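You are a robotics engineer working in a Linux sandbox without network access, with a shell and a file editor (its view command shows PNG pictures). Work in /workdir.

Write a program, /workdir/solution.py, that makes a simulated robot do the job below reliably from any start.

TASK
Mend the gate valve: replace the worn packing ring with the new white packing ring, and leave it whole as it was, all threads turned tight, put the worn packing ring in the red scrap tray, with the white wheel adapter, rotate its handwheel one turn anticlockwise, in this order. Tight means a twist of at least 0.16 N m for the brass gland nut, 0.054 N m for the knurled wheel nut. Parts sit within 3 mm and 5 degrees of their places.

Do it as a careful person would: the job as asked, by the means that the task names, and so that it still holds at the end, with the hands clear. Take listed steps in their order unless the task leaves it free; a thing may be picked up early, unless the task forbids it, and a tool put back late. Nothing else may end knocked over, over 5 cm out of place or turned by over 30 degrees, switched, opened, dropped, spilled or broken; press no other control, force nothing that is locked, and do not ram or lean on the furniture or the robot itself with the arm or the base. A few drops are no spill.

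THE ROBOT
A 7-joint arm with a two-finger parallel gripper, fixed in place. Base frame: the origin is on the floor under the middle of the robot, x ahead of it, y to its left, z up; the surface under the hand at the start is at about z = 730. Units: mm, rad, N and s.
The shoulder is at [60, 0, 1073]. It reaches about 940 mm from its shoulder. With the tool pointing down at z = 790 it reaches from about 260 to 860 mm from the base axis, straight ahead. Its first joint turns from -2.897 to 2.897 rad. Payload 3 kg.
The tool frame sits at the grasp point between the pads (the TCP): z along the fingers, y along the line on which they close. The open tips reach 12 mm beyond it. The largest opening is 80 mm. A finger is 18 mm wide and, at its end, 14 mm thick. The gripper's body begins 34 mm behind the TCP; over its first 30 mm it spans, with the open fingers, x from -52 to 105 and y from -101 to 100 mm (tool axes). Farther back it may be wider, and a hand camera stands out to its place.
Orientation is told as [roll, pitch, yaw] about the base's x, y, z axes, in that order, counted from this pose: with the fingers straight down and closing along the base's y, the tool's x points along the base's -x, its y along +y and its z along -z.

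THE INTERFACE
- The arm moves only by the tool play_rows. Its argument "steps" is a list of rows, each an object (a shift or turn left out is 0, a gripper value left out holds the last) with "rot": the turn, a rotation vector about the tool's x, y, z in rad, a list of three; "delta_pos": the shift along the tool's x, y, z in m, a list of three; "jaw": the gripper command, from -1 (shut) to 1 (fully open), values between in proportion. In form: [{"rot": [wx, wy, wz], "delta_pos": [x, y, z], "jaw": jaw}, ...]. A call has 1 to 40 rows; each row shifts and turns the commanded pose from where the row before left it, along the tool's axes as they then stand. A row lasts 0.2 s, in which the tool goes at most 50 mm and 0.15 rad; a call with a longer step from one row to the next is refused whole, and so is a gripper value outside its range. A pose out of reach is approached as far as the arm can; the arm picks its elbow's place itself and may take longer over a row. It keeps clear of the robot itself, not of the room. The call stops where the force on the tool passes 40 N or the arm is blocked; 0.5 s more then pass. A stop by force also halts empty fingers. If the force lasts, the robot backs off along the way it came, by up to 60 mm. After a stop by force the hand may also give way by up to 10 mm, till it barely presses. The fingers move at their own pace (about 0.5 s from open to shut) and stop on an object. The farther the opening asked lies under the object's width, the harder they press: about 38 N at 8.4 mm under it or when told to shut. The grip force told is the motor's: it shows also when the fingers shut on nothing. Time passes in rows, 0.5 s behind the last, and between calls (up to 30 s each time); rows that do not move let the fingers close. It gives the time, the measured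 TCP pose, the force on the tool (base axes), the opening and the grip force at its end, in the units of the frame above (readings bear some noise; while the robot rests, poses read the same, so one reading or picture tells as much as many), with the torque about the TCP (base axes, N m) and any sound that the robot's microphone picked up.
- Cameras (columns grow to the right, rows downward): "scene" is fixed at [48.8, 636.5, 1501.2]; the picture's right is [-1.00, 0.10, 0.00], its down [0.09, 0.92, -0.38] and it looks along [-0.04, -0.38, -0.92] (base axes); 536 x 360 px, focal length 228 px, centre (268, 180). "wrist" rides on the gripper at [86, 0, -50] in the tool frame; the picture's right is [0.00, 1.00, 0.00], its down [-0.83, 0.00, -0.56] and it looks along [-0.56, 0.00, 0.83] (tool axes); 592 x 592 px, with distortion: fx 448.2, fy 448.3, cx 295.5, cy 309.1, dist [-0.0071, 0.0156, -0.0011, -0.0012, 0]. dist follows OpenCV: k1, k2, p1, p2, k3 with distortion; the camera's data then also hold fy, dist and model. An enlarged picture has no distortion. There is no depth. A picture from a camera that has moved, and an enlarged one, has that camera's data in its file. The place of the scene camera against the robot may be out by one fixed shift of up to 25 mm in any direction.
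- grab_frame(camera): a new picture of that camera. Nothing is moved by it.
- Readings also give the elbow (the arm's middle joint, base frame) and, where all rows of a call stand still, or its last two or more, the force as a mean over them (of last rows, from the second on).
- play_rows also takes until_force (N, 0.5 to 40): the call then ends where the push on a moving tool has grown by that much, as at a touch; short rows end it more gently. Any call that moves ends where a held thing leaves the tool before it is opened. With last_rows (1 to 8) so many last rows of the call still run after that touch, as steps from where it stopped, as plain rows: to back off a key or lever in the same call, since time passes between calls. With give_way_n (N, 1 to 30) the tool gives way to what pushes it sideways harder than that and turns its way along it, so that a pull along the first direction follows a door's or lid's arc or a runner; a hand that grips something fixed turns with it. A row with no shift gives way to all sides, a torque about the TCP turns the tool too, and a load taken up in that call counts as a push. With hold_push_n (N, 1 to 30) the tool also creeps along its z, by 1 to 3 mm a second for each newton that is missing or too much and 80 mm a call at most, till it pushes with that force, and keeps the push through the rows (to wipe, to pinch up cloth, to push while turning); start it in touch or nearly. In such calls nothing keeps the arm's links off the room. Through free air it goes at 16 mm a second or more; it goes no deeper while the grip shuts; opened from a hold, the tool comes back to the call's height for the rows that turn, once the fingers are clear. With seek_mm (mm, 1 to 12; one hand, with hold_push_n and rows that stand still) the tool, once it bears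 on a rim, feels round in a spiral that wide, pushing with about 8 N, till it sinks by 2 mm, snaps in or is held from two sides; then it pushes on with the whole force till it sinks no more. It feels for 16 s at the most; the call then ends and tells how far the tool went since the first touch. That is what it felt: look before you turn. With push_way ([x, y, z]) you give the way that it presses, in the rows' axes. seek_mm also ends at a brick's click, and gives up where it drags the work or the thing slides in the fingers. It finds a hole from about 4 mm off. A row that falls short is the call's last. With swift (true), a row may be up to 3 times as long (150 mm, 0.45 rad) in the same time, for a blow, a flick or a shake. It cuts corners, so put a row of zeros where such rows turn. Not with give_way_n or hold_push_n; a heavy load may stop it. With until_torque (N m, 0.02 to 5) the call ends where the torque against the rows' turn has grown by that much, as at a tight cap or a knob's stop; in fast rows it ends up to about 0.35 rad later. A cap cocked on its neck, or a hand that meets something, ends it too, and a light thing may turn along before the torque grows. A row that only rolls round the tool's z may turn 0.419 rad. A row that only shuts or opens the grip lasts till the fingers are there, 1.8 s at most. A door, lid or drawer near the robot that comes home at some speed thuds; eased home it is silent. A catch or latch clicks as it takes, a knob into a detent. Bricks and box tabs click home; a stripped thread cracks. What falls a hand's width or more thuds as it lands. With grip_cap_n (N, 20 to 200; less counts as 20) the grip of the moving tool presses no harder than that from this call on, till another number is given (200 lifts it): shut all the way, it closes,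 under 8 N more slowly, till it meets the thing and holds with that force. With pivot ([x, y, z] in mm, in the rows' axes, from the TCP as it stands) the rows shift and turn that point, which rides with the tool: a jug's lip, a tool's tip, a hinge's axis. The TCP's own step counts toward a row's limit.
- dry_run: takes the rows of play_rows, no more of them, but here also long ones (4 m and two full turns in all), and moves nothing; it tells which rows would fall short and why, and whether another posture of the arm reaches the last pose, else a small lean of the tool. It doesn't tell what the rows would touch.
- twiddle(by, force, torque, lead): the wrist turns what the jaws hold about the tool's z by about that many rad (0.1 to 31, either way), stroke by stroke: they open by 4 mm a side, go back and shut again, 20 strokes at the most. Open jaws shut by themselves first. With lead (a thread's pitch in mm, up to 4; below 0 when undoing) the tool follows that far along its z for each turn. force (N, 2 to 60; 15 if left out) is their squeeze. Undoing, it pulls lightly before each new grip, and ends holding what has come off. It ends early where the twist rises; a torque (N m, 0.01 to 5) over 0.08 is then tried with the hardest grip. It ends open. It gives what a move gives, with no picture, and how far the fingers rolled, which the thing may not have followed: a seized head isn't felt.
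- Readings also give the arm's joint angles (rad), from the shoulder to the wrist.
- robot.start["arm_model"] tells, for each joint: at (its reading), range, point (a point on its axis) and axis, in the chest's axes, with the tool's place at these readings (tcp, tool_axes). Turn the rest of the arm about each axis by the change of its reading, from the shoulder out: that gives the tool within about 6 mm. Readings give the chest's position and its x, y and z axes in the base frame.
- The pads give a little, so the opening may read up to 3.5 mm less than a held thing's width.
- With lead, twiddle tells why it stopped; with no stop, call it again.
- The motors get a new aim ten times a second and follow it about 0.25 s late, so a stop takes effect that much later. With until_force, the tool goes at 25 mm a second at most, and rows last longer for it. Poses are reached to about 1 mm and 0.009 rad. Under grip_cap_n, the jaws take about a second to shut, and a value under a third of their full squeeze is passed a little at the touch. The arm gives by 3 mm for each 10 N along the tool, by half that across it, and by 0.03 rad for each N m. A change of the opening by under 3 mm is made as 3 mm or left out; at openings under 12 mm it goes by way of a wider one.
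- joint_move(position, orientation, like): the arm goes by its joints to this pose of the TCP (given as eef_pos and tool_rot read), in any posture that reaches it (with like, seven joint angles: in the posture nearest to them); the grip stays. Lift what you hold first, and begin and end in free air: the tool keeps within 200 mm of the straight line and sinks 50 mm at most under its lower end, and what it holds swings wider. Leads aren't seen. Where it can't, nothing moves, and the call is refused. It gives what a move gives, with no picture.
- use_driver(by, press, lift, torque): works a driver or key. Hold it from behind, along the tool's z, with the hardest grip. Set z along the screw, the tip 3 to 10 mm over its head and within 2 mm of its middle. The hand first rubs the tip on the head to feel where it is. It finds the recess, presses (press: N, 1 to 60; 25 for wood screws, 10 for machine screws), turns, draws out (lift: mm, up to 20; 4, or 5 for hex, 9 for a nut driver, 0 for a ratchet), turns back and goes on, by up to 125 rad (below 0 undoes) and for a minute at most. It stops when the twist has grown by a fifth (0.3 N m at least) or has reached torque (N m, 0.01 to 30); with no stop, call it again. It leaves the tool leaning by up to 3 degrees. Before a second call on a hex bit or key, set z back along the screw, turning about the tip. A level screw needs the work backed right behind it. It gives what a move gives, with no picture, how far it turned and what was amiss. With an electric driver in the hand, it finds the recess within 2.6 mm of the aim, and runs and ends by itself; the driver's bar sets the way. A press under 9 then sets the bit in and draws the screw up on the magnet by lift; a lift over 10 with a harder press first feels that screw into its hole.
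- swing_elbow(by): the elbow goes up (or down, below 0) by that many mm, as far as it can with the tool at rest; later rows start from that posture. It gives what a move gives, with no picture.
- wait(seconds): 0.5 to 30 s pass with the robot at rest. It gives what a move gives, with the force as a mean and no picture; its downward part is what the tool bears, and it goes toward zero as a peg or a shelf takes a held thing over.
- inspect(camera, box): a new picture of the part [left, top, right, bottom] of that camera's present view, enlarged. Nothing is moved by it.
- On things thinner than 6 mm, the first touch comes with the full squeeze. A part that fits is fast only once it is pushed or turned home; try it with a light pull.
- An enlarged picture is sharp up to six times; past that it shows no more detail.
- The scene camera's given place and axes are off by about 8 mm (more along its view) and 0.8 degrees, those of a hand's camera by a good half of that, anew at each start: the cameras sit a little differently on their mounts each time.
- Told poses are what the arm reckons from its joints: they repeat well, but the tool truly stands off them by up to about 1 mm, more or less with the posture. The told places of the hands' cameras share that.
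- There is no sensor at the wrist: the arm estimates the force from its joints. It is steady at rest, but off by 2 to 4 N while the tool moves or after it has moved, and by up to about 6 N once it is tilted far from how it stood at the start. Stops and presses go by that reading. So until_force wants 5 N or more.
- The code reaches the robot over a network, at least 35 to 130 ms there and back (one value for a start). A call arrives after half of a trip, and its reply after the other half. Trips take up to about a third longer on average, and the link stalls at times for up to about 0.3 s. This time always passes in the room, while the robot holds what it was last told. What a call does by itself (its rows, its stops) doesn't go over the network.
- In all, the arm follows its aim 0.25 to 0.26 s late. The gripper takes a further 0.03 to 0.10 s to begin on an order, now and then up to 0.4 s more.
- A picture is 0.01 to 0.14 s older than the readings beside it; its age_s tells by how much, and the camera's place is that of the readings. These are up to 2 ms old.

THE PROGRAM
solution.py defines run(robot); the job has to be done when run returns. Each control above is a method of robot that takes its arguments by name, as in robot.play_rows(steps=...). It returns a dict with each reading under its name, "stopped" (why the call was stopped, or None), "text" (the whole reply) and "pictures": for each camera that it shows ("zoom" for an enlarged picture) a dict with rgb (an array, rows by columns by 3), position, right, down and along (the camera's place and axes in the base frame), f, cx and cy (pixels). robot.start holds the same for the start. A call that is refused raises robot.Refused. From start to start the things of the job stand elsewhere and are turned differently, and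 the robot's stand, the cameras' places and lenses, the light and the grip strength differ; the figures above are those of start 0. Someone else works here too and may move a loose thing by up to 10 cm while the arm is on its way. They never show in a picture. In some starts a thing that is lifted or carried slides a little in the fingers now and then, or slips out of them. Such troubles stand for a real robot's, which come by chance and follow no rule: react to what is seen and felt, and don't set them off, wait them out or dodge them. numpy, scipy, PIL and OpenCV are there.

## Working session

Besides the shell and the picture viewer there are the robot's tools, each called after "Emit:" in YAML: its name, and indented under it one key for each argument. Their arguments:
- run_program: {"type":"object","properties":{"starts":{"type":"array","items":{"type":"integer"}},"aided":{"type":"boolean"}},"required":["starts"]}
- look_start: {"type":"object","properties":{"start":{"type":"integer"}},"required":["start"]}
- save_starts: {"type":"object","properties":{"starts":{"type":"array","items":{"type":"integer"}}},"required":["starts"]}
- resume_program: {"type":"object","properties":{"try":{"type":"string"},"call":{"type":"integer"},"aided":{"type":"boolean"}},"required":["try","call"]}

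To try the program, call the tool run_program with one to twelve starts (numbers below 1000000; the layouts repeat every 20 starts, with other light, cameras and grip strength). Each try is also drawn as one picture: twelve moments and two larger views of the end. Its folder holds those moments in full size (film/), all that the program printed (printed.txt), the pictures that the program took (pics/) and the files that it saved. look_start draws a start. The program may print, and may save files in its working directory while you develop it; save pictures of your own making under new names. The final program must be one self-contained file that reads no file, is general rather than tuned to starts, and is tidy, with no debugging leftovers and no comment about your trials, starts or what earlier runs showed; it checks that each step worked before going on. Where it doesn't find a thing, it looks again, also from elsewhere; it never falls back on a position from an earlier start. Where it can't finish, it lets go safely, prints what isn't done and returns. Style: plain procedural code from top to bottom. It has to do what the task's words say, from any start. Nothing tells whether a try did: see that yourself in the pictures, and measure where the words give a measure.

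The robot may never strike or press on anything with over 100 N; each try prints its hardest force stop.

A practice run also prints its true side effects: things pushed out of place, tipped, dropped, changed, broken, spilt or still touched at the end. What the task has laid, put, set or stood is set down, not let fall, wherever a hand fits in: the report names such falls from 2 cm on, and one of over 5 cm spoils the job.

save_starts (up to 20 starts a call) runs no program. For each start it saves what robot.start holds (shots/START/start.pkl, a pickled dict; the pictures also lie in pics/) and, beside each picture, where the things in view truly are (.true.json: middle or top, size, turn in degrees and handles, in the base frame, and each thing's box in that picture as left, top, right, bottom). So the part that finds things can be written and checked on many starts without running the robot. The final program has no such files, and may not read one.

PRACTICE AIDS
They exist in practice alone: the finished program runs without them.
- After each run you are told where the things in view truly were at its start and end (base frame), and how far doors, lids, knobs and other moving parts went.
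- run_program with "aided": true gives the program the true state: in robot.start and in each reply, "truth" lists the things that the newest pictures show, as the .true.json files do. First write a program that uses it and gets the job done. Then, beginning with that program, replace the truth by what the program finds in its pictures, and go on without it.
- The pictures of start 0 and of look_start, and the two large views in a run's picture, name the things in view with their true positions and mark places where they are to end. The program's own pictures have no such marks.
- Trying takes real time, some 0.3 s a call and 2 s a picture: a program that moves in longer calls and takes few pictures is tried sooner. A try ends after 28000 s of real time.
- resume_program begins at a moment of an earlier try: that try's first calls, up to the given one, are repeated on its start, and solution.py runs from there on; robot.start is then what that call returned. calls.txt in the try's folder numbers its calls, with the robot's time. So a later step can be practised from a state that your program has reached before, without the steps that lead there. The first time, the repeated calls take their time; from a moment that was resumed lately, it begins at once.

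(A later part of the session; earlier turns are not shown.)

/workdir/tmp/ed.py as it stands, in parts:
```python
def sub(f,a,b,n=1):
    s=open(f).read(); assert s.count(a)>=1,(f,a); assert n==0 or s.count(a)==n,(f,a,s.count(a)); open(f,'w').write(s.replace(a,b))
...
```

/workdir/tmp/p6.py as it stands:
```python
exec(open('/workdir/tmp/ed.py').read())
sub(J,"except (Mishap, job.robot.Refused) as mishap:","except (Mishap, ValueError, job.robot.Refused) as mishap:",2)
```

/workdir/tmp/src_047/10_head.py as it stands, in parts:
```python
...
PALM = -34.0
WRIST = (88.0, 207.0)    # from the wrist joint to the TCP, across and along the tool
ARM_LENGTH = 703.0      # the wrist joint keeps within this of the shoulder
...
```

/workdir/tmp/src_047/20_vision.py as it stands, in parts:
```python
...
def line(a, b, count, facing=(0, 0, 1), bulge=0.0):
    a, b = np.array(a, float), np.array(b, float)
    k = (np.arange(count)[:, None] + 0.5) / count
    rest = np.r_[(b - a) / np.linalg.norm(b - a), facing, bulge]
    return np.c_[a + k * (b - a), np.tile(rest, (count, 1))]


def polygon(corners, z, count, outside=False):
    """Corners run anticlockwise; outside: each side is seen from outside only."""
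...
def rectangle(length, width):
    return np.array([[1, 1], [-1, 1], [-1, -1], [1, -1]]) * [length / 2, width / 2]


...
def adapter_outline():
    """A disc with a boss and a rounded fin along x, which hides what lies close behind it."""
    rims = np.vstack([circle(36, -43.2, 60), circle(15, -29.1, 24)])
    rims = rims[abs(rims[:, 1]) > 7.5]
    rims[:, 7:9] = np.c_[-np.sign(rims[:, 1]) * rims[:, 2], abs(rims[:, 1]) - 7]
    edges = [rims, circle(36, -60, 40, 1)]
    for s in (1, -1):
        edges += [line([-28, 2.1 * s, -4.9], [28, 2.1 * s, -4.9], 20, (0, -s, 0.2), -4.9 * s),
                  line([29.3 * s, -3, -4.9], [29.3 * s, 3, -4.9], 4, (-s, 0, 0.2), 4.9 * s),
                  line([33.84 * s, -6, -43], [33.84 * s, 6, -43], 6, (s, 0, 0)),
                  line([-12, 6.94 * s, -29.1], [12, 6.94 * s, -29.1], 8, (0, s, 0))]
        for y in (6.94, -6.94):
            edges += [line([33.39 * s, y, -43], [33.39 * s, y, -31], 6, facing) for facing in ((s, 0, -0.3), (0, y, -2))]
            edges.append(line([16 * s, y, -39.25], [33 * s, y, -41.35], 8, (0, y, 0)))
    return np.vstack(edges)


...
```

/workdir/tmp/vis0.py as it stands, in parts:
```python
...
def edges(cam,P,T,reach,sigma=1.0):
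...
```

```bash
cd /workdir && sed -n 820,1200p solution.py
```

```text
def loose_things(job):
    things = (job.nut, job.wheel, job.gland, job.collar, job.worn, job.new, job.adapter, job.tray)
    return [t for t in things if t.at is not None and not t.mounted and t is not job.held]


def overlook(job, points=None):
    """A view without the open fingers."""
    view = look(job, points)
    for side in (1, -1):
        hide(view, job.at + box((-14, 35 * side, PALM - 30), (14, 80 * side, 15)) @ job.axes.T)
    return view


def could_lie(job, thing):
    """Whether the thing as seen rests on the plate or near the bench top, clear of the pipe and of unknown things."""
    along, across, _ = abs((thing.at - job.valve) @ job.plate.axes)
    floor = thing.at[2] - thing.height - job.bench
    if apart(job.clutter, thing.at).min(initial=np.inf) < 10:
        return False
    if along < 200 and across < 45:
        return across > 16 and abs(floor - job.plate.height) < 9
    return -9 < floor < 26


def pick_out(job, thing, view, centre, reach, colour):
    """Finds a thing in a wide view and confirms it in an enlarged one."""
    others = [t for t in loose_things(job) if t.name not in (thing.name, job.tray.name)]
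    others.append(SimpleNamespace(at=job.valve, radius=20))
    last = thing.at
    for at, axes in proposals(view, thing, centre, reach, colour, others):
        near = sight_on_bench(job, thing, at, axes, (14, 14, 12), turn=thing.swivel)
        if near and thing.finish in (None, finish_of(near, thing)):
            alone = all(apart(thing.at, other.at) > other.radius for other in others)
            if alone and could_lie(job, thing) and thing.score > SURE + 0.06 * (not thing.down):
                return True
    thing.at = last
    return False


def how_it_lies(job, thing, seen):
    """Of a thing and its fallen forms, the one that best fits a close view of where one of them was seen."""
    forms = (thing, *thing.fallen)
    floor, axes = seen.at - UP * seen.height, seen.axes
    pose = bench_grip(job, seen)
    if clearance(job.strangers, over(job, pose.at, TRAVEL), hand(heading(pose.axes)), 80) < NO_ROOM:
        return None
    hover(job, pose.at, heading(pose.axes))
    doubt = max(6, thing.radius / 2)
    for form in forms:
        turn = 0.3 if form.symmetry == seen.symmetry < TAU else form.symmetry / 2
        sight_on_bench(job, form, floor + UP * form.height, axes, (doubt, doubt, 5), turn)
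    best = max(forms, key=lambda form: form.score)
    return best if best.score > SURE + 0.1 and could_lie(job, best) else None


def spot(job, thing):
    """Looks for a thing round its last known place, then over the whole bench; returns it as it lies."""
    last = thing.at
    open_to(job, 80)
    places = [job.valve + job.plate.axes @ [along, across, 0]
              for along, across in product(range(-400, 401, 200), (-90, 120))]
    places.sort(key=lambda place: apart(place, last))
    for centre, turn in [(last, 0.0), (last, 1.5), *product(places, [0.0]), *product(places, [1.5])]:
        yaw = bearing(job, centre) + turn
        station = within_reach(job, over(job, centre - 45 * spin(yaw)[:, 0], OVERVIEW - 15))
        reach = 105 + thing.radius
        travel(job, station, hand(yaw))
        view = overlook(job, over(job, centre, thing.height) + box((-reach, -reach, 0), (reach, reach, 0)))
        for pipe in fixtures(job)[1:3]:
            hide(view, np.vstack([pipe, pipe - UP * 32]))
        for form in (thing, *thing.fallen):
            travel(job, station, hand(yaw))
            if pick_out(job, form, view, over(job, centre, form.height + 6), reach + 30, form.colour):
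                found = how_it_lies(job, thing, form) if thing.fallen else thing
                if found:
                    thing.at, thing.mounted = found.at, False
                    return found
    thing.at = last
    raise Mishap(f"the {thing.name} is nowhere to be seen")


# ---------------------------------------------------------------- getting to know the place

def find_valve(job):
    """Sweeps the bench for the red handwheel with its nut on top."""
    start = bearing(job, job.at)
    for radius, swing in product((400, 560), (0, 0.55, -0.55, 1.1, -1.1, 1.65, -1.65)):
        yaw = np.clip(start + swing, -1.9, 1.9)
        travel(job, over(job, job.shoulder + radius * spin(yaw)[:, 0], OVERVIEW + 20), hand(yaw))
        view = look(job)
        centre = over(job, job.at + 80 * spin(yaw)[:, 0], job.crown.seat)
        for at, axes in proposals(view, job.crown, centre, 220, "red", []):
            if sight(job, job.crown, at, axes, (18, 18, 16), turn=0.3):
                job.valve = job.crown.at
                travel(job, over(job, job.valve, 240), hand(bearing(job, job.valve)))
                if sight(job, job.nut, over(job, job.valve, job.nut.seat), np.eye(3), (14, 14, 10)):
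                    return
    raise Mishap("the valve is nowhere to be seen")


def solve_mount(job, sightings, told_mount):
    """Fits the camera's mount and the place of the nut to all sightings of the nut."""
    def errors(x):
        rows = []
        for at, told_axes, seen in sightings:
            axes = told_axes @ Rotation.from_rotvec(x[3:6] / 100).as_matrix()
            q = (x[6:9] - at - told_axes @ x[:3]) @ axes
            rows.append([*(q[:2] * seen[2] / q[2] - seen[:2]), 0.2 * (q[2] - seen[2] * (1 + x[9] / 100))])
        return np.array(rows)

    def with_priors(x):
        return np.r_[errors(x).ravel(), (x[:3] - told_mount[:3]) / 35, x[3:6] / 8,
                     (x[8] - BENCH - job.nut.seat) / 6, x[9] / 3]

    guess = np.r_[job.mount[:3], job.mount[3:] * 100, job.nut.at, 0]
    x = least_squares(with_priors, guess, loss="soft_l1", f_scale=0.3).x
    job.mount, job.nut.at = np.r_[x[:3], x[3:6] / 100], x[6:9]
    return np.median(np.linalg.norm(errors(x), axis=1))


def calibrate(job):
    """Views the wheel nut from all sides: that gives the stem's axis and the camera's mount."""
    sightings, told_mount, error = [], job.mount.copy(), np.inf
    stations = [(0, 100, 0, 0), (1.5, 30, 0, 0), (3.0, 100, 35, 0), (3.0, 28, 0, 0), (1.5, 60, -30, 0),
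                (0, 50, 0, 0.35), (0, 45, 25, -0.3), (-1.5, 28, 0, 0), (-1.5, 120, -40, 0), (0, 28, 0, 0)]
    for turn, height, aside, lean in stations:
        yaw = bearing(job, job.nut.at) + turn
        go(job, job.nut.at + spin(yaw) @ [0, aside, height], hand(yaw, lean))
        guess, doubt = job.nut.at, 14 if len(sightings) < 3 else 5
        view = sight(job, job.nut, guess, np.eye(3), (doubt, doubt, 0.7 * doubt))
        if view:
            sightings.append((job.at, view["told_axes"], (job.nut.at - view["at"]) @ view["axes"]))
            error = solve_mount(job, sightings, told_mount)
    if len(sightings) < 7 or error > 0.45:
        job.mount = told_mount
        raise Mishap("the views of the valve do not agree")
    job.valve, job.bench = job.nut.at, job.nut.at[2] - job.nut.seat
    for part in (job.nut, job.wheel, job.gland, job.collar, job.worn):
        part.at, part.mounted = over(job, job.valve, part.seat), True


def find_plate(job):
    """The base plate gives the run of the pipe and the camera's idea of white."""
    plate = job.plate
    travel(job, over(job, job.valve, OVERVIEW), hand(bearing(job, job.valve)))
    view = look(job)
    plate.at = over(job, job.valve, plate.height)
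    across = spin(bearing(job, job.valve) - TAU / 4)
    _, plate.axes, score = match(view, plate.outline, plate.at, [0, 0, 0, 0, 0, TAU / 4], across, plate.grain)
    if score < 0.3:
        raise Mishap("the base plate is not seen")
    patches = plate.at + np.array(list(product(range(-150, 151, 6), (-36, -30, 30, 36), [0]))) @ plate.axes.T
    patches = patches[sample(view, view["rgb"].max(2), patches) > 0]
    job.white = np.array([np.median(sample(view, tint, patches)) for tint in np.moveaxis(tints(view), 2, 0)])


def survey(job):
    """Finds the loose things and maps the bare bench and what else stands on it."""
    open_to(job, 80)
    wanted = [(job.adapter, "pale", 60), (job.tray, "red", 26), (job.new, "blue", 22)]
    wanted = [entry for entry in wanted if not entry[0].mounted]
    stations = [(0, -70, 0), (260, -70, 0), (-260, -70, 0), (480, -40, 0), (-450, -40, 0),
                (150, 120, 3.0), (-150, 120, 3.0), (0, 60, 1.5), (0, 60, -1.5)]
    views = []
    for along, across, turn in stations:
        if len(views) >= 3 and not wanted:
            break
        at = within_reach(job, over(job, job.valve + job.plate.axes @ [along, across, 0], OVERVIEW))
        yaw = bearing(job, at) + turn if turn else heading(job.plate.axes) + TAU / 4
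        travel(job, at, hand(yaw))
        view = overlook(job)
        views.append(view)
        middle = at + 100 * spin(yaw)[:, 0]
        wanted = [(thing, colour, top) for thing, colour, top in wanted
                  if not pick_out(job, thing, view, over(job, middle, top), 240, colour)]
    for thing, _, _ in wanted:
        if thing.at is None:
            raise Mishap(f"the {thing.name} is nowhere to be seen")
    map_bench(job, views)


def map_bench(job, views):
    """Marks how far each place is from anything but wood, and lists the unknown obstacles."""
    cells = lattice(over(job, job.valve, 0), 640, 5)
    wood, other = np.zeros((2, len(cells)), bool)
    for view in views:
        for points in [*(bulk(job, thing, 10) for thing in loose_things(job)), *fixtures(job, 10)]:
            hide(view, np.vstack([points, points * [1, 1, 0] + UP * job.bench]))
        bare = coloured(view, "wood")
        wood |= sample(view, view["shown"] & bare, cells) > 0
        other |= sample(view, view["shown"] & ~bare, cells) > 0
    side = round(len(cells) ** 0.5)
    wood = cv2.medianBlur(wood.reshape(side, side).astype(np.uint8), 3)
    other = cv2.morphologyEx(other.reshape(side, side) & (1 - wood), cv2.MORPH_OPEN, np.ones((3, 3)))
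    rim = cells[(other > cv2.erode(other, np.ones((3, 3)))).ravel()]
    towards = rim[:, None] + np.linspace(0, 1, 60)[:, None] * (job.shoulder - rim[:, None])
    column, row = np.moveaxis(np.clip(np.round((towards - cells[0])[..., :2] / 5), 0, side - 1).astype(int), 2, 0)
    on_bench = wood[row, column].sum(1) > 3
    job.clutter, job.strangers = cells[other.ravel() > 0], rim[on_bench] + UP * 300
    job.cells, job.elbow_room = cells, 5 * cv2.distanceTransform(wood, cv2.DIST_L2, 5).ravel()


# ---------------------------------------------------------------- room for the hand

def bulk(job, thing, margin=0.0):
    """Points round the top of a loose thing."""
    if thing is job.tray:
        edge = polygon(rectangle(110 + 2 * margin, 90 + 2 * margin), 0, 12)
    elif thing is job.new and thing.at[2] > job.bench + 15:
        edge = circle(thing.radius + 4 * margin, 0, 24)
    else:
        edge = circle(thing.radius + margin, 0, 24)
    return thing.at + edge[:, :3] @ spin(heading(thing.axes)).T


def fixtures(job, margin=0.0):
    """Points round the tops of the base plate, the pipe, the valve's body, its stem and the parts on that."""
    blocks = [(400, 90, job.plate.height, 40), (370, 28, 54, 40), (72, 36, 58, 8)]
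    rods = [(19, 82), (9, 92), (4, STEM_TIP)]
    rods += [(part.radius, part.seat + 2) for part in (job.gland, job.wheel, job.nut) if part.mounted]
    edges = [polygon(rectangle(length + 2 * margin, width + 2 * margin), z, count) for length, width, z, count in blocks]
    edges += [circle(radius + margin, z, 16) for radius, z in rods]
    return [over(job, job.valve, 0) + edge[:, :3] @ job.plate.axes.T for edge in edges]


def obstacles(job, but):
    return np.vstack([job.strangers, *fixtures(job),
                      *(bulk(job, thing) for thing in loose_things(job) if thing.name != but.name)])


def clearance(points, at, axes, opening):
    """The least gap between the hand and the columns under the points; a gap below the hand counts threefold."""
    tip, root = opening / 2 + 15, opening / 2 + 19
    members = [((-9, -tip, -8), (9, tip, FINGER_TIP)), ((-11, -root, PALM), (11, root, -8)),
               ((-52, -101, -64), (40, 101, PALM)), ((40, -28, -64), (106, 28, PALM)),
               ((-60, -60, -230), (60, 60, -64))]
    points = points[apart(points, at) < 150 + 130 * np.hypot(*axes[2, :2])] - at
    gap = 100
    for low, high in members:
        heights = box(low, high) @ axes[2]
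        levels = np.c_[np.full((5, 2), np.inf), np.linspace(heights.min(), heights.max(), 5)]
        local = np.minimum(points, levels[:, None]) @ axes
        outside = np.maximum(low - local, local - high)
        gaps = np.linalg.norm(np.maximum(outside, 0) * [1, 1, 3], axis=2) + np.minimum(outside.max(2), 0)
        gap = gaps.min(initial=gap)
    return gap


def best_grip(job, thing, places, floor, points, leans):
    """The place, axes and opening of the hand that leave it room, with the first of the leans if they can."""
    options = []
    for place, lean, spare in product(places, leans, (20, 10)):
        for yaw in yaws_for(job, place, thing):
            axes = stretch(job, place, hand(yaw, lean)) @ hand(yaw, lean)
            tips = box((-9, 0, FINGER_TIP), (9, 0, FINGER_TIP)) @ axes[2]
            at = np.r_[place[:2], max(place[2], floor + 1.3 - tips.min())] - 5 * bool(thing.tip) * spin(yaw)[:, 0]
            opening = min(80, thing.width + spare)
            room = clearance(points, at, axes, opening) if wrist_bends(job, at, axes) else -100
            off = np.arcsin(axes[2, 0]) - leans[0]
            awkward = 150 * abs(axes[2, 1]) + 40 * abs(off) + 260 * max(0, -off - 0.01) + (20 - spare)
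            awkward += 200 * sum(abs(wrap(yaw - other)) < 0.3 for other in thing.shunned)
            awkward += 100 * (thing.symmetry == TAU and abs(wrap(yaw - heading(thing.axes))) > 1)
            merit = min(room, 18) - 100 * np.clip(3 - room, 0, 6) - 1000 * (room < NO_ROOM) - awkward
            options.append(SimpleNamespace(at=at, axes=axes, opening=opening, room=room, merit=merit))
    return max(options, key=lambda option: round(option.merit, 1))


def bench_grip(job, thing):
    """The best grip on a thing on the bench; the adapter's fin is taken by its ends if its sides are hemmed in."""
    floor, points, best = thing.at[2] - thing.height, obstacles(job, thing), None
    for twist, width, shifts in FIN_GRIPS if thing is job.adapter else [(0, thing.width, [0])]:
        thing.twist, thing.width = twist, width
        places = [thing.at + thing.axes @ [shift, 0, thing.hold] for shift in shifts]
        pose = best_grip(job, thing, places, floor, points, thing.leans)
        if best is None or best.room < min(3, pose.room):
            best, chosen = pose, (twist, width)
    thing.twist, thing.width = chosen
    return best


def parking_place(job, thing, lean, elbow_room):
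    """A near patch of bare bench with a free way to it and room for the hand, and a yaw for the hand."""
    points = obstacles(job, thing)
    radius = apart(job.cells, job.shoulder)
    good = (elbow_room > thing.radius + 32) & (radius > 360) & (radius < 720)
    places = job.cells[good][::3]
    across = job.plate.axes[:, 1]
    gate = job.valve + np.outer(np.copysign(GATE + thing.radius, (places - job.valve) @ across), across)
    cost = apart(places, gate)
    ways = gate + np.linspace(0, 1, 30)[:, None, None] * (places - gate)
    for other in loose_things(job):
        cost += 150 * (apart(ways, other.at).min(0) < other.radius + thing.radius + 5)
        cost[apart(places, other.at) < other.radius + thing.radius + 48] = np.inf
    if thing.down:
        tall = points[points[:, 2] > job.bench + 35]
        cost += 5 * np.maximum(0, 135 - apart(places[:, None], tall).min(1))
        cost += 5 * np.maximum(0, 540 - apart(places, job.shoulder))
    places = places[np.argsort(cost)[:np.isfinite(cost).sum()]]
    for room, turns in ((25, (0, 0.5, -0.5)), (15, (0, 0.4, -0.4, 0.8, -0.8, 1.3, -1.3, 2.0, 2.8))):
        for place, turn in product(places[:1500], turns):
            axes = hand(bearing(job, place) + turn, lean)
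            at = place + UP * (thing.height + thing.hold)
            if reaches(job, at, axes) and clearance(points, at, axes, thing.width + 20) > room:
                return place, heading(axes)
    raise Mishap(f"there is no room to set the {thing.name} down")

# ---------------------------------------------------------------- handling

def close_in(job, to, thing):
    """Lowers the open hand over a thing to the place for gripping it."""
    settle(job)
    if feel_down(job, to[2], pace=4):
        if job.at[2] > to[2] + 2:
            raise Mishap(f"the hand met something on its way to the {thing.name}")
        go(job, job.at + UP * 2.0)
    settle(job)


def fetch(job, thing):
    """Picks a thing up from the bench, looking again just before the grip."""
    for _ in range(4):
        pose = bench_grip(job, thing)
        offset, turn = (pose.at - thing.at) @ thing.axes, thing.axes.T @ pose.axes
        hover(job, pose.at, heading(pose.axes))
        open_to(job, pose.opening)
        if sight_on_bench(job, thing, thing.at, thing.axes, (8, 8, 4), turn=thing.swivel):
            if abs(wrap(heading(thing.axes @ turn) - heading(pose.axes))) > 0.3:
                continue
            if pose.room < NO_ROOM:
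                raise Mishap(f"there is no room for the hand at the {thing.name}")
            first = thing.at
            at = first + thing.axes @ offset
            travel(job, over(job, at, max(first[2] - job.bench + 22, 42)), thing.axes @ turn)
            if sight_on_bench(job, thing, first, thing.axes, (3, 3, 3)):
                at += (thing.at - first) * [0.5, 0.5, 1]
                go(job, np.r_[at[:2], job.aim[2]], thing.axes @ turn)
                thing.shunned += (heading(pose.axes),)
                close_in(job, at, thing)
                grip(job, thing)
                thing.shunned = ()
                thing.home = thing.home or (over(job, thing.at, 0), heading(thing.axes))
                return rise(job)
        if thing.down:
            break
        search(job, thing)
    raise Mishap(f"the {thing.name} does not stay where it is seen")


def present(job, top, yaw):
    """Holds the thing upright with the middle of its top at a place; tells whether it is seen to be so."""
    thing = job.held
    for looked in range(4):
        if looked and not sight_in_hand(job):
            break
        axes = thing.axes if tilt(thing.axes) > 0.035 else spin(heading(thing.axes))
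        if looked and thing not in (job.wheel, job.adapter):
            yaw = heading(thing.axes)
        elif looked:
            yaw += TAU / 6 * round(wrap(heading(thing.axes) - yaw) / (TAU / 6))
        turn = spin(yaw) @ axes.T
        turn = stretch(job, top + turn @ (job.at - thing.at), turn @ job.aim_axes) @ turn
        to = top + turn @ (job.at - thing.at)
        small = np.linalg.norm(to - job.at) < 1.5 and Rotation.from_matrix(turn).magnitude() < 0.04
        travel(job, to, turn @ job.aim_axes)
        settle(job)
        if looked and small:
            return True
    return False


def set_down(job, place, yaw, opening):
    """Stands the held thing on the surface at place, by touch, and lets go."""
    thing = job.held
    present(job, place + UP * (thing.height + 32), yaw)
    standing = job.aim[2] - 32
    if feel_down(job, standing + 6 + thing.radius * tilt(thing.axes), pace=5):
        raise Mishap(f"the hand met something while setting the {thing.name} down")
    feel_down(job, standing - 2.5, pace=0.7, force=6)
    open_to(job, opening)
    thing.at, thing.axes = np.r_[thing.at[:2], place[2] + thing.height], spin(heading(thing.axes))
    thing.mounted = False
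```

```bash
cd /workdir && sed -n 1200,1563p solution.py
```

```text
    thing.mounted = False
    rise(job)


def find_room(job, lean):
    """Takes the held thing to a patch of bench that is seen to be bare, with room for a hand at this lean."""
    thing, elbow_room = job.held, job.elbow_room.copy()
    for _ in range(TRIES):
        place, yaw = parking_place(job, thing, lean, elbow_room)
        travel(job, over(job, place, TRAVEL + 40), hand(yaw, max(0, np.arcsin(job.aim_axes[2, 0]))))
        view = look(job)
        rim = circle(thing.radius + 4 + 12 * thing.down, 0, 24)[:, :3]
        hide(view, thing.at + np.vstack([rim, rim - UP * thing.height]) @ thing.axes.T)
        patch = job.cells[apart(job.cells, place) < thing.radius + 26]
        taken = patch[sample(view, view["shown"] & ~coloured(view, "wood"), patch) > 0]
        if len(taken) < 3:
            job.elbow_room = elbow_room
            return place
        elbow_room[apart(job.cells, taken.mean(0)) < 70] = 0
    raise Mishap(f"there is no room to set the {thing.name} down")


def park(job):
    thing = job.held
    place = find_room(job, np.arcsin(job.aim_axes[:, 0] @ thing.axes[:, 2]))
    set_down(job, place, heading(thing.axes), thing.width + 16)


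def tip_over(job, form):
    """Takes a fallen part with the hand leaning one way, and sets it down with the hand leaning the other way."""
    fetch(job, form)
    place = find_room(job, form.tip)
    yaw = heading(job.aim_axes)
    go(job, job.aim, hand(yaw, form.tip))
    go(job, over(job, place, 60), pace=25)
    feel_down(job, job.bench + 15 + 67 * max(0, form.tip - 0.9), pace=2, force=6)
    open_to(job, form.width + 16)
    rise(job)
    go(job, job.aim, hand(yaw))


def search(job, thing):
    """Finds a thing that is not where it was thought to be, and stands it up if it has fallen over."""
    for _ in range(TRIES):
        form = spot(job, thing)
        if form is thing:
            return
        if bench_grip(job, form).room < 5:
            form = as_lump(form)
        try:
            tip_over(job, form)
        finally:
            thing.at = form.at
    raise Mishap(f"the {thing.name} does not stand up")


def reach_for(job, part, wrist=0.0):
    """Puts the open fingers round a part on the stem."""
    lean = part.lean if part.at[2] < job.bench + part.seat + 4 else 0.0
    hold = 8.3 if lean else part.hold
    at = np.r_[job.valve[:2], part.at[2] + hold]
    yaw = yaws_for(job, at, part, wrist)[0]
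    open_to(job, part.width + 20)
    travel(job, over(job, at, max(STEM_TIP + 25, at[2] - job.bench + 15)), hand(yaw, lean))
    go(job, at + UP * 15, pace=10)
    close_in(job, at, part)


def unscrew(job, nut):
    """Undoes a nut by half turns till it follows a light pull, and keeps hold of it."""
    reach_for(job, nut, wrist=-0.8)
    for _ in range(10):
        grip(job, nut)
        swing(job, np.pi, climb=nut.lead / 2, pace=0.35)
        level = job.at[2]
        go(job, job.aim + UP * 3.5)
        if job.at[2] > level + 2.2:
            return
        go(job, job.aim - UP * 3.5)
        open_to(job, nut.width + 13)
        swing(job, -np.pi, pace=0.4)
        settle(job)
    raise Mishap(f"the {nut.name} has not come off its thread")


def lift_off(job, part):
    """Takes a part that has been sighted on the stem."""
    if part.lead:
        unscrew(job, part)
    else:
        reach_for(job, part)
        grip(job, part)
    free = STEM_TIP + 6 + part.height + job.at[2] - part.at[2]
    go(job, over(job, job.aim, max(free, job.aim[2] - job.bench + 20)), pace=4)
    part.mounted = False
    sight_in_hand(job)


def pick_up(job, thing):
    """Takes a thing from the stem or from the bench, wherever it is."""
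    if thing.mounted and sight_on_stem(job, thing):
        return lift_off(job, thing)
    if thing.mounted:
        search(job, thing)
    fetch(job, thing)


def press(job, force, **options):
    """Pushes along the fingers with a steady force and eases off again; returns what is heard."""
    note(job, job.robot.play_rows(steps=[{}] * 8, hold_push_n=force, **options), own_motion=True)
    heard = job.reading.get("heard") or ""
    check_hold(job)
    if "passed its limit" not in (job.reading["stopped"] or ""):
        job.aim = job.at + job.axes[:, 2] * GIVE * force
        follow(job, [(job.at, job.aim_axes)])
    return heard


def thread_on(job, yaw):
    """Lowers the held part along the stem as far as it is to go, feeling for the way where it catches."""
    part = job.held
    clear = max(STEM_TIP, job.nut.seat * job.nut.mounted) + 4 + part.height
    for _ in range(3):
        if not present(job, over(job, job.valve, clear), yaw):
            raise Mishap(f"the {part.name} is not seen to sit still in the fingers")
        above = job.aim[2]
        goal = max(above - clear + part.seat + part.rest, job.bench + STEM_TIP + PALM + 3.5)
        if not feel_down(job, goal + 4, pace=2):
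            feel_down(job, goal - 1.5 * (part.rest > 0), pace=0.8, force=7)
        for _ in range(3):
            if job.at[2] > goal + 3:
                press(job, 7, seek_mm=2.5)
        if job.at[2] < goal + 3:
            if part is not job.wheel or any("snap" in press(job, force) for force in (25, 30)):
                return
        go(job, np.r_[job.aim[:2], above], pace=4)
    raise Mishap(f"the {part.name} does not go onto the stem")


def tighten(job, part):
    for _ in range(4):
        reach_for(job, part)
        reading = job.robot.twiddle(by=21.0, force=part.pinch, lead=part.lead, torque=part.torque)
        stop = note(job, reading, own_motion=True) or ""
        open_to(job, part.width + 20)
        rise(job)
        if not sight_on_stem(job, part):
            raise Mishap(f"the {part.name} is no longer seen on the stem")
        if "torque asked for" in stop:
            return
    raise Mishap(f"the {part.name} does not get tight")


def height_error(job, part):
    return part.at[2] - job.bench - part.seat


# ---------------------------------------------------------------- the steps of the job

def get_bearings(job):
    open_to(job, 80)
    find_valve(job)
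    calibrate(job)
    if not sight_on_stem(job, job.crown):
        raise Mishap("the handwheel is not seen")
    job.shut = heading(job.crown.axes)
    find_plate(job)
    survey(job)


def take_off(job, part):
    if not (part.mounted and sight_on_stem(job, part)):
        return search(job, part)
    seen = heading(part.axes)
    lift_off(job, part)
    if part is job.wheel:
        job.square = seen + TAU / 6 * round(wrap(heading(part.axes) - seen) / (TAU / 6))
    park(job)


def put_on(job, part):
    if not (part.mounted and sight_on_stem(job, part)) or height_error(job, part) > part.rest + 1.5:
        pick_up(job, part)
        yaw = bearing(job, job.valve) - heading(job.aim_axes) + heading(part.axes)
        if part is job.wheel:
            fits = within_range(job, job.valve, job.square - heading(part.axes) + heading(job.aim_axes))
            yaw = job.square if fits else job.square + np.pi
        thread_on(job, yaw)
        open_to(job, part.width + 16)
        part.mounted = True
        rise(job)
        if not sight_on_stem(job, part) or height_error(job, part) > part.rest + 1.5:
            raise Mishap(f"the {part.name} does not sit in its place")
    if part.lead:
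        tighten(job, part)
        if height_error(job, part) > 1.2:
            lift_off(job, part)
            raise Mishap(f"the {part.name} jammed before it was home")


def sight_tray(job):
    tray = job.tray
    hover(job, within_reach(job, tray.at), bearing(job, tray.at), higher=60)
    return sight_on_bench(job, tray, tray.at, tray.axes, (12, 12, 4), turn=0.2)


def scrap(job, ring):
    tray = job.tray
    if not sight_tray(job):
        search(job, tray)
    fetch(job, ring)
    if not sight_tray(job):
        raise Mishap("the scrap tray is no longer where it was")
    floor = over(job, tray.at, 4)
    places = [floor + tray.axes @ [x, y, ring.height + ring.hold] for x, y in product((0, 18, -18), (0, 12, -12))]
    pose = best_grip(job, ring, places, floor[2], obstacles(job, tray), leans=(0,))
    yaw = heading(pose.axes) - heading(job.aim_axes) + heading(ring.axes)
    set_down(job, np.r_[pose.at[:2], floor[2]], yaw, ring.width + 10)
    if not (sight(job, ring, ring.at, ring.axes, (8, 8, 3)) and sight_tray(job)
            and (abs((ring.at - tray.at) @ tray.axes)[:2] < (46, 36)).all()):
        raise Mishap("the worn packing ring is not seen in the scrap tray")


def stroke(job, angle):
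    """Drives the handwheel round with the seated adapter, and keeps count of its turn."""
    before = heading(job.axes)
    try:
        swing(job, angle)
    finally:
        went = wrap(heading(job.axes) - before - angle / 2) + angle / 2
        job.turned += went


def take_again(job, angle):
    """Lets go of the seated adapter and takes it again with the hand turned by angle."""
    adapter, z = job.held, job.aim[2]
    open_to(job, adapter.width + 20)
    adapter.mounted = True
    rise(job)
    swing(job, angle)
    close_in(job, np.r_[job.aim[:2], z], adapter)
    grip(job, adapter)
    adapter.mounted = False


def turn_missing(job):
    """What is left of the one turn, going by the count and by how the wheel's lobes are seen to stand."""
    if not sight_on_stem(job, job.crown):
        raise Mishap("the handwheel is not seen")
    job.turned += wrap(heading(job.crown.axes) - job.shut - job.turned, TAU / 6)
    return TAU - job.turned


def put_back(job, thing):
    place, yaw = thing.home
    if not within_range(job, place, yaw - heading(thing.axes) + heading(job.aim_axes)):
        yaw += thing.symmetry
    set_down(job, place, yaw, thing.width + 20)


def is_home(job, thing):
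    place, yaw = thing.home
    thing.axes = spin(yaw)
    hover(job, place, yaws_for(job, place, thing)[0])
    return sight_on_bench(job, thing, place + UP * thing.height, thing.axes, (12, 12, 4), turn=0.2)


def tidy_up(job, thing):
    if is_home(job, thing):
        return
    search(job, thing)
    fetch(job, thing)
    put_back(job, thing)
    if not is_home(job, thing):
        raise Mishap(f"the {thing.name} is not seen where it was put")


def turn_wheel(job, adapter):
    if adapter.mounted:
        pick_up(job, adapter)
        put_back(job, adapter)
    missing = turn_missing(job)
    if abs(missing) < TURN_TOLERANCE:
        return
    way = np.sign(missing)
    pick_up(job, adapter)
    yaw = bearing(job, job.valve) + np.mean(WRIST_RANGE) - way * 1.6 - heading(job.aim_axes) + heading(adapter.axes)
    thread_on(job, yaw + wrap(heading(job.crown.axes) - yaw, TAU / 6))
    swing(job, way * PLAY)
    while abs(TAU - job.turned) > 2:
        stroke(job, way * min(abs(TAU - job.turned), np.pi))
        take_again(job, -way * np.pi)
    stroke(job, TAU - job.turned)
    swing(job, -way * PLAY)
    go(job, job.aim + UP * 32, pace=4)
    put_back(job, adapter)
    if abs(turn_missing(job)) > TURN_TOLERANCE:
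        raise Mishap("the handwheel has not gone round by just one turn")


def recover(job):
    """Brings the hand up, empty; what it held is set down, at the last wherever it is."""
    for attempt in range(4):
        try:
            if job.held and attempt == 3:
                feel_down(job, job.bench, pace=4, force=6)
            if job.held is None or attempt == 3:
                open_to(job, min(80, job.reading["width"] + 12))
            if attempt == 2:
                unwind(job)
            rise(job)
            if job.held is job.adapter and attempt == 0:
                put_back(job, job.adapter)
            elif job.held:
                park(job)
            return
        except (Mishap, ValueError, job.robot.Refused) as mishap:
            print(f"While recovering: {mishap}.")


def begin(robot):
    job = SimpleNamespace(robot=robot, held=None, valve=None, bench=BENCH, white=np.array([0.07, 0.08]),
                          turned=0.0, clutter=np.empty((0, 3)), **describe_things())
    note(job, robot.start, own_motion=True)
    job.shoulder = np.add(robot.start["chest position"], robot.start["arm_model"]["point"][0])
    job.lens = robot.start["pictures"]["wrist"]
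    told_axes = picture_axes(job.lens)
    job.lens_axes = job.axes.T @ told_axes
    job.mount = np.r_[(job.lens["position"] - job.at) @ told_axes, 0, 0, 0]
    return job


def plan(job):
    steps = [("find the valve and the things", get_bearings)]
    steps += [(f"take the {part.name} off", take_off, part)
              for part in (job.nut, job.wheel, job.gland, job.collar, job.worn)]
    steps += [(f"put the {part.name} on", put_on, part)
              for part in (job.new, job.collar, job.gland, job.wheel, job.nut)]
    steps += [("put the worn packing ring in the scrap tray", scrap, job.worn),
              ("turn the handwheel", turn_wheel, job.adapter),
              ("put the wheel adapter back", tidy_up, job.adapter)]
    return steps


def carry_out(job, name, step, *things):
    for _ in range(TRIES):
        try:
            step(job, *things)
            return True
        except (Mishap, ValueError, job.robot.Refused) as mishap:
            print(f"Trouble with '{name}': {mishap}.")
            recover(job)
    return False


def run(robot):
    job = begin(robot)
    steps = plan(job)
    while steps and carry_out(job, *steps[0]):
        steps.pop(0)
    if steps:
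        print("Not done: " + "; ".join(step[0] for step in steps) + ".")
    else:
        print("The job is done.")
```

```bash
cd /workdir && cp -r src tmp/src_048 && python3 - <<'E'
exec(open('tmp/ed.py').read())
sub(V,"""            edges += [line([33.39 * s, y, -43], [33.39 * s, y, -31], 6, facing) for facing in ((s, 0, -0.3), (0, y, -2))]
""","""            for facing in ((s, 0, -0.3), (0, y, -2)):
                edges.append(line([33.39 * s, y, -43], [33.39 * s, y, -31], 6, facing))
""")
sub(K,"""    edges = [polygon(rectangle(length + 2 * margin, width + 2 * margin), z, count) for length, width, z, count in blocks]
""","""    edges = [polygon(rectangle(length + 2 * margin, width + 2 * margin), z, count)
             for length, width, z, count in blocks]
""")
sub(H,"WRIST = (88.0, 207.0)    # from","WRIST = (88.0, 207.0)   # from")
E
cat tmp/build.py; tail -c 200 src/40_look.py | cat -A | tail -4; head -3 src/50_job.py | cat -A
```

```text
import sys,glob,base64,zlib,pickle,argparse
p=argparse.ArgumentParser(); p.add_argument('--final',action='store_true'); p.add_argument('--stop',type=int); p.add_argument('--state'); p.add_argument('--extra'); p.add_argument('--patch'); a=p.parse_args()
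s=''.join(open(f).read() for f in sorted(glob.glob('/workdir/src/[1-8]*.py')))
if not a.final:
    st=''
    if a.state:
        run,k=a.state.split(':'); f=glob.glob(f'/workdir/runs/{run}*/state_{int(k):02d}.z')[0]; b=open(f,'rb').read(); st=base64.b64encode(b).decode(); print(f,'resume at call',pickle.loads(zlib.decompress(b))[0])
    s+=open('/workdir/src/90_dev.py').read()+f'\n_STOP={a.stop}\n_STATE={st!r}\n_EXTRA={"extra" if a.extra else None!r}\n'
    if a.extra: s+=open(a.extra).read()
    if a.patch: s+=open(a.patch).read()
open('/workdir/solution.py','w').write(s); compile(s,'solution.py','exec'); print(len(s.splitlines()),'lines')
     if reaches(job, at, axes) and clearance(points, at, axes, thing.width + 20) > room:$
                return place, heading(axes)$
    raise Mishap(f"there is no room to set the {thing.name} down")$
$
# ---------------------------------------------------------------- handling$
$
```

```bash
cd /workdir && echo >> src/40_look.py && python3 tmp/build.py --final && awk 'length>120{print FILENAME": "FNR": "$0}' solution.py; grep -n -B3 '^# ------' solution.py | head -50; cp solution.py tmp/final_049.py
```

```text
1566 lines
65-    return np.array(list(product(*zip(low, high))), float)
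66-
67-
68:# ---------------------------------------------------------------- outlines
--
269-        plate=describe("base plate", polygon(rectangle(400, 90), 0, 40), 205, 18, symmetry=TAU / 2, grain=1.5))
270-
271-
272:# ---------------------------------------------------------------- matching
--
471-    return found
472-
473-
474:# ---------------------------------------------------------------- the arm
--
731-        raise Mishap(f"the {thing.name} slipped out of the fingers")
732-
733-
734:# ---------------------------------------------------------------- looking
--
899-    raise Mishap(f"the {thing.name} is nowhere to be seen")
900-
901-
902:# ---------------------------------------------------------------- getting to know the place
--
1020-    job.cells, job.elbow_room = cells, 5 * cv2.distanceTransform(wood, cv2.DIST_L2, 5).ravel()
1021-
1022-
1023:# ---------------------------------------------------------------- room for the hand
--
1126-    raise Mishap(f"there is no room to set the {thing.name} down")
1127-
1128-
1129:# ---------------------------------------------------------------- handling
--
1357-    return part.at[2] - job.bench - part.seat
1358-
1359-
1360:# ---------------------------------------------------------------- the steps of the job
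```

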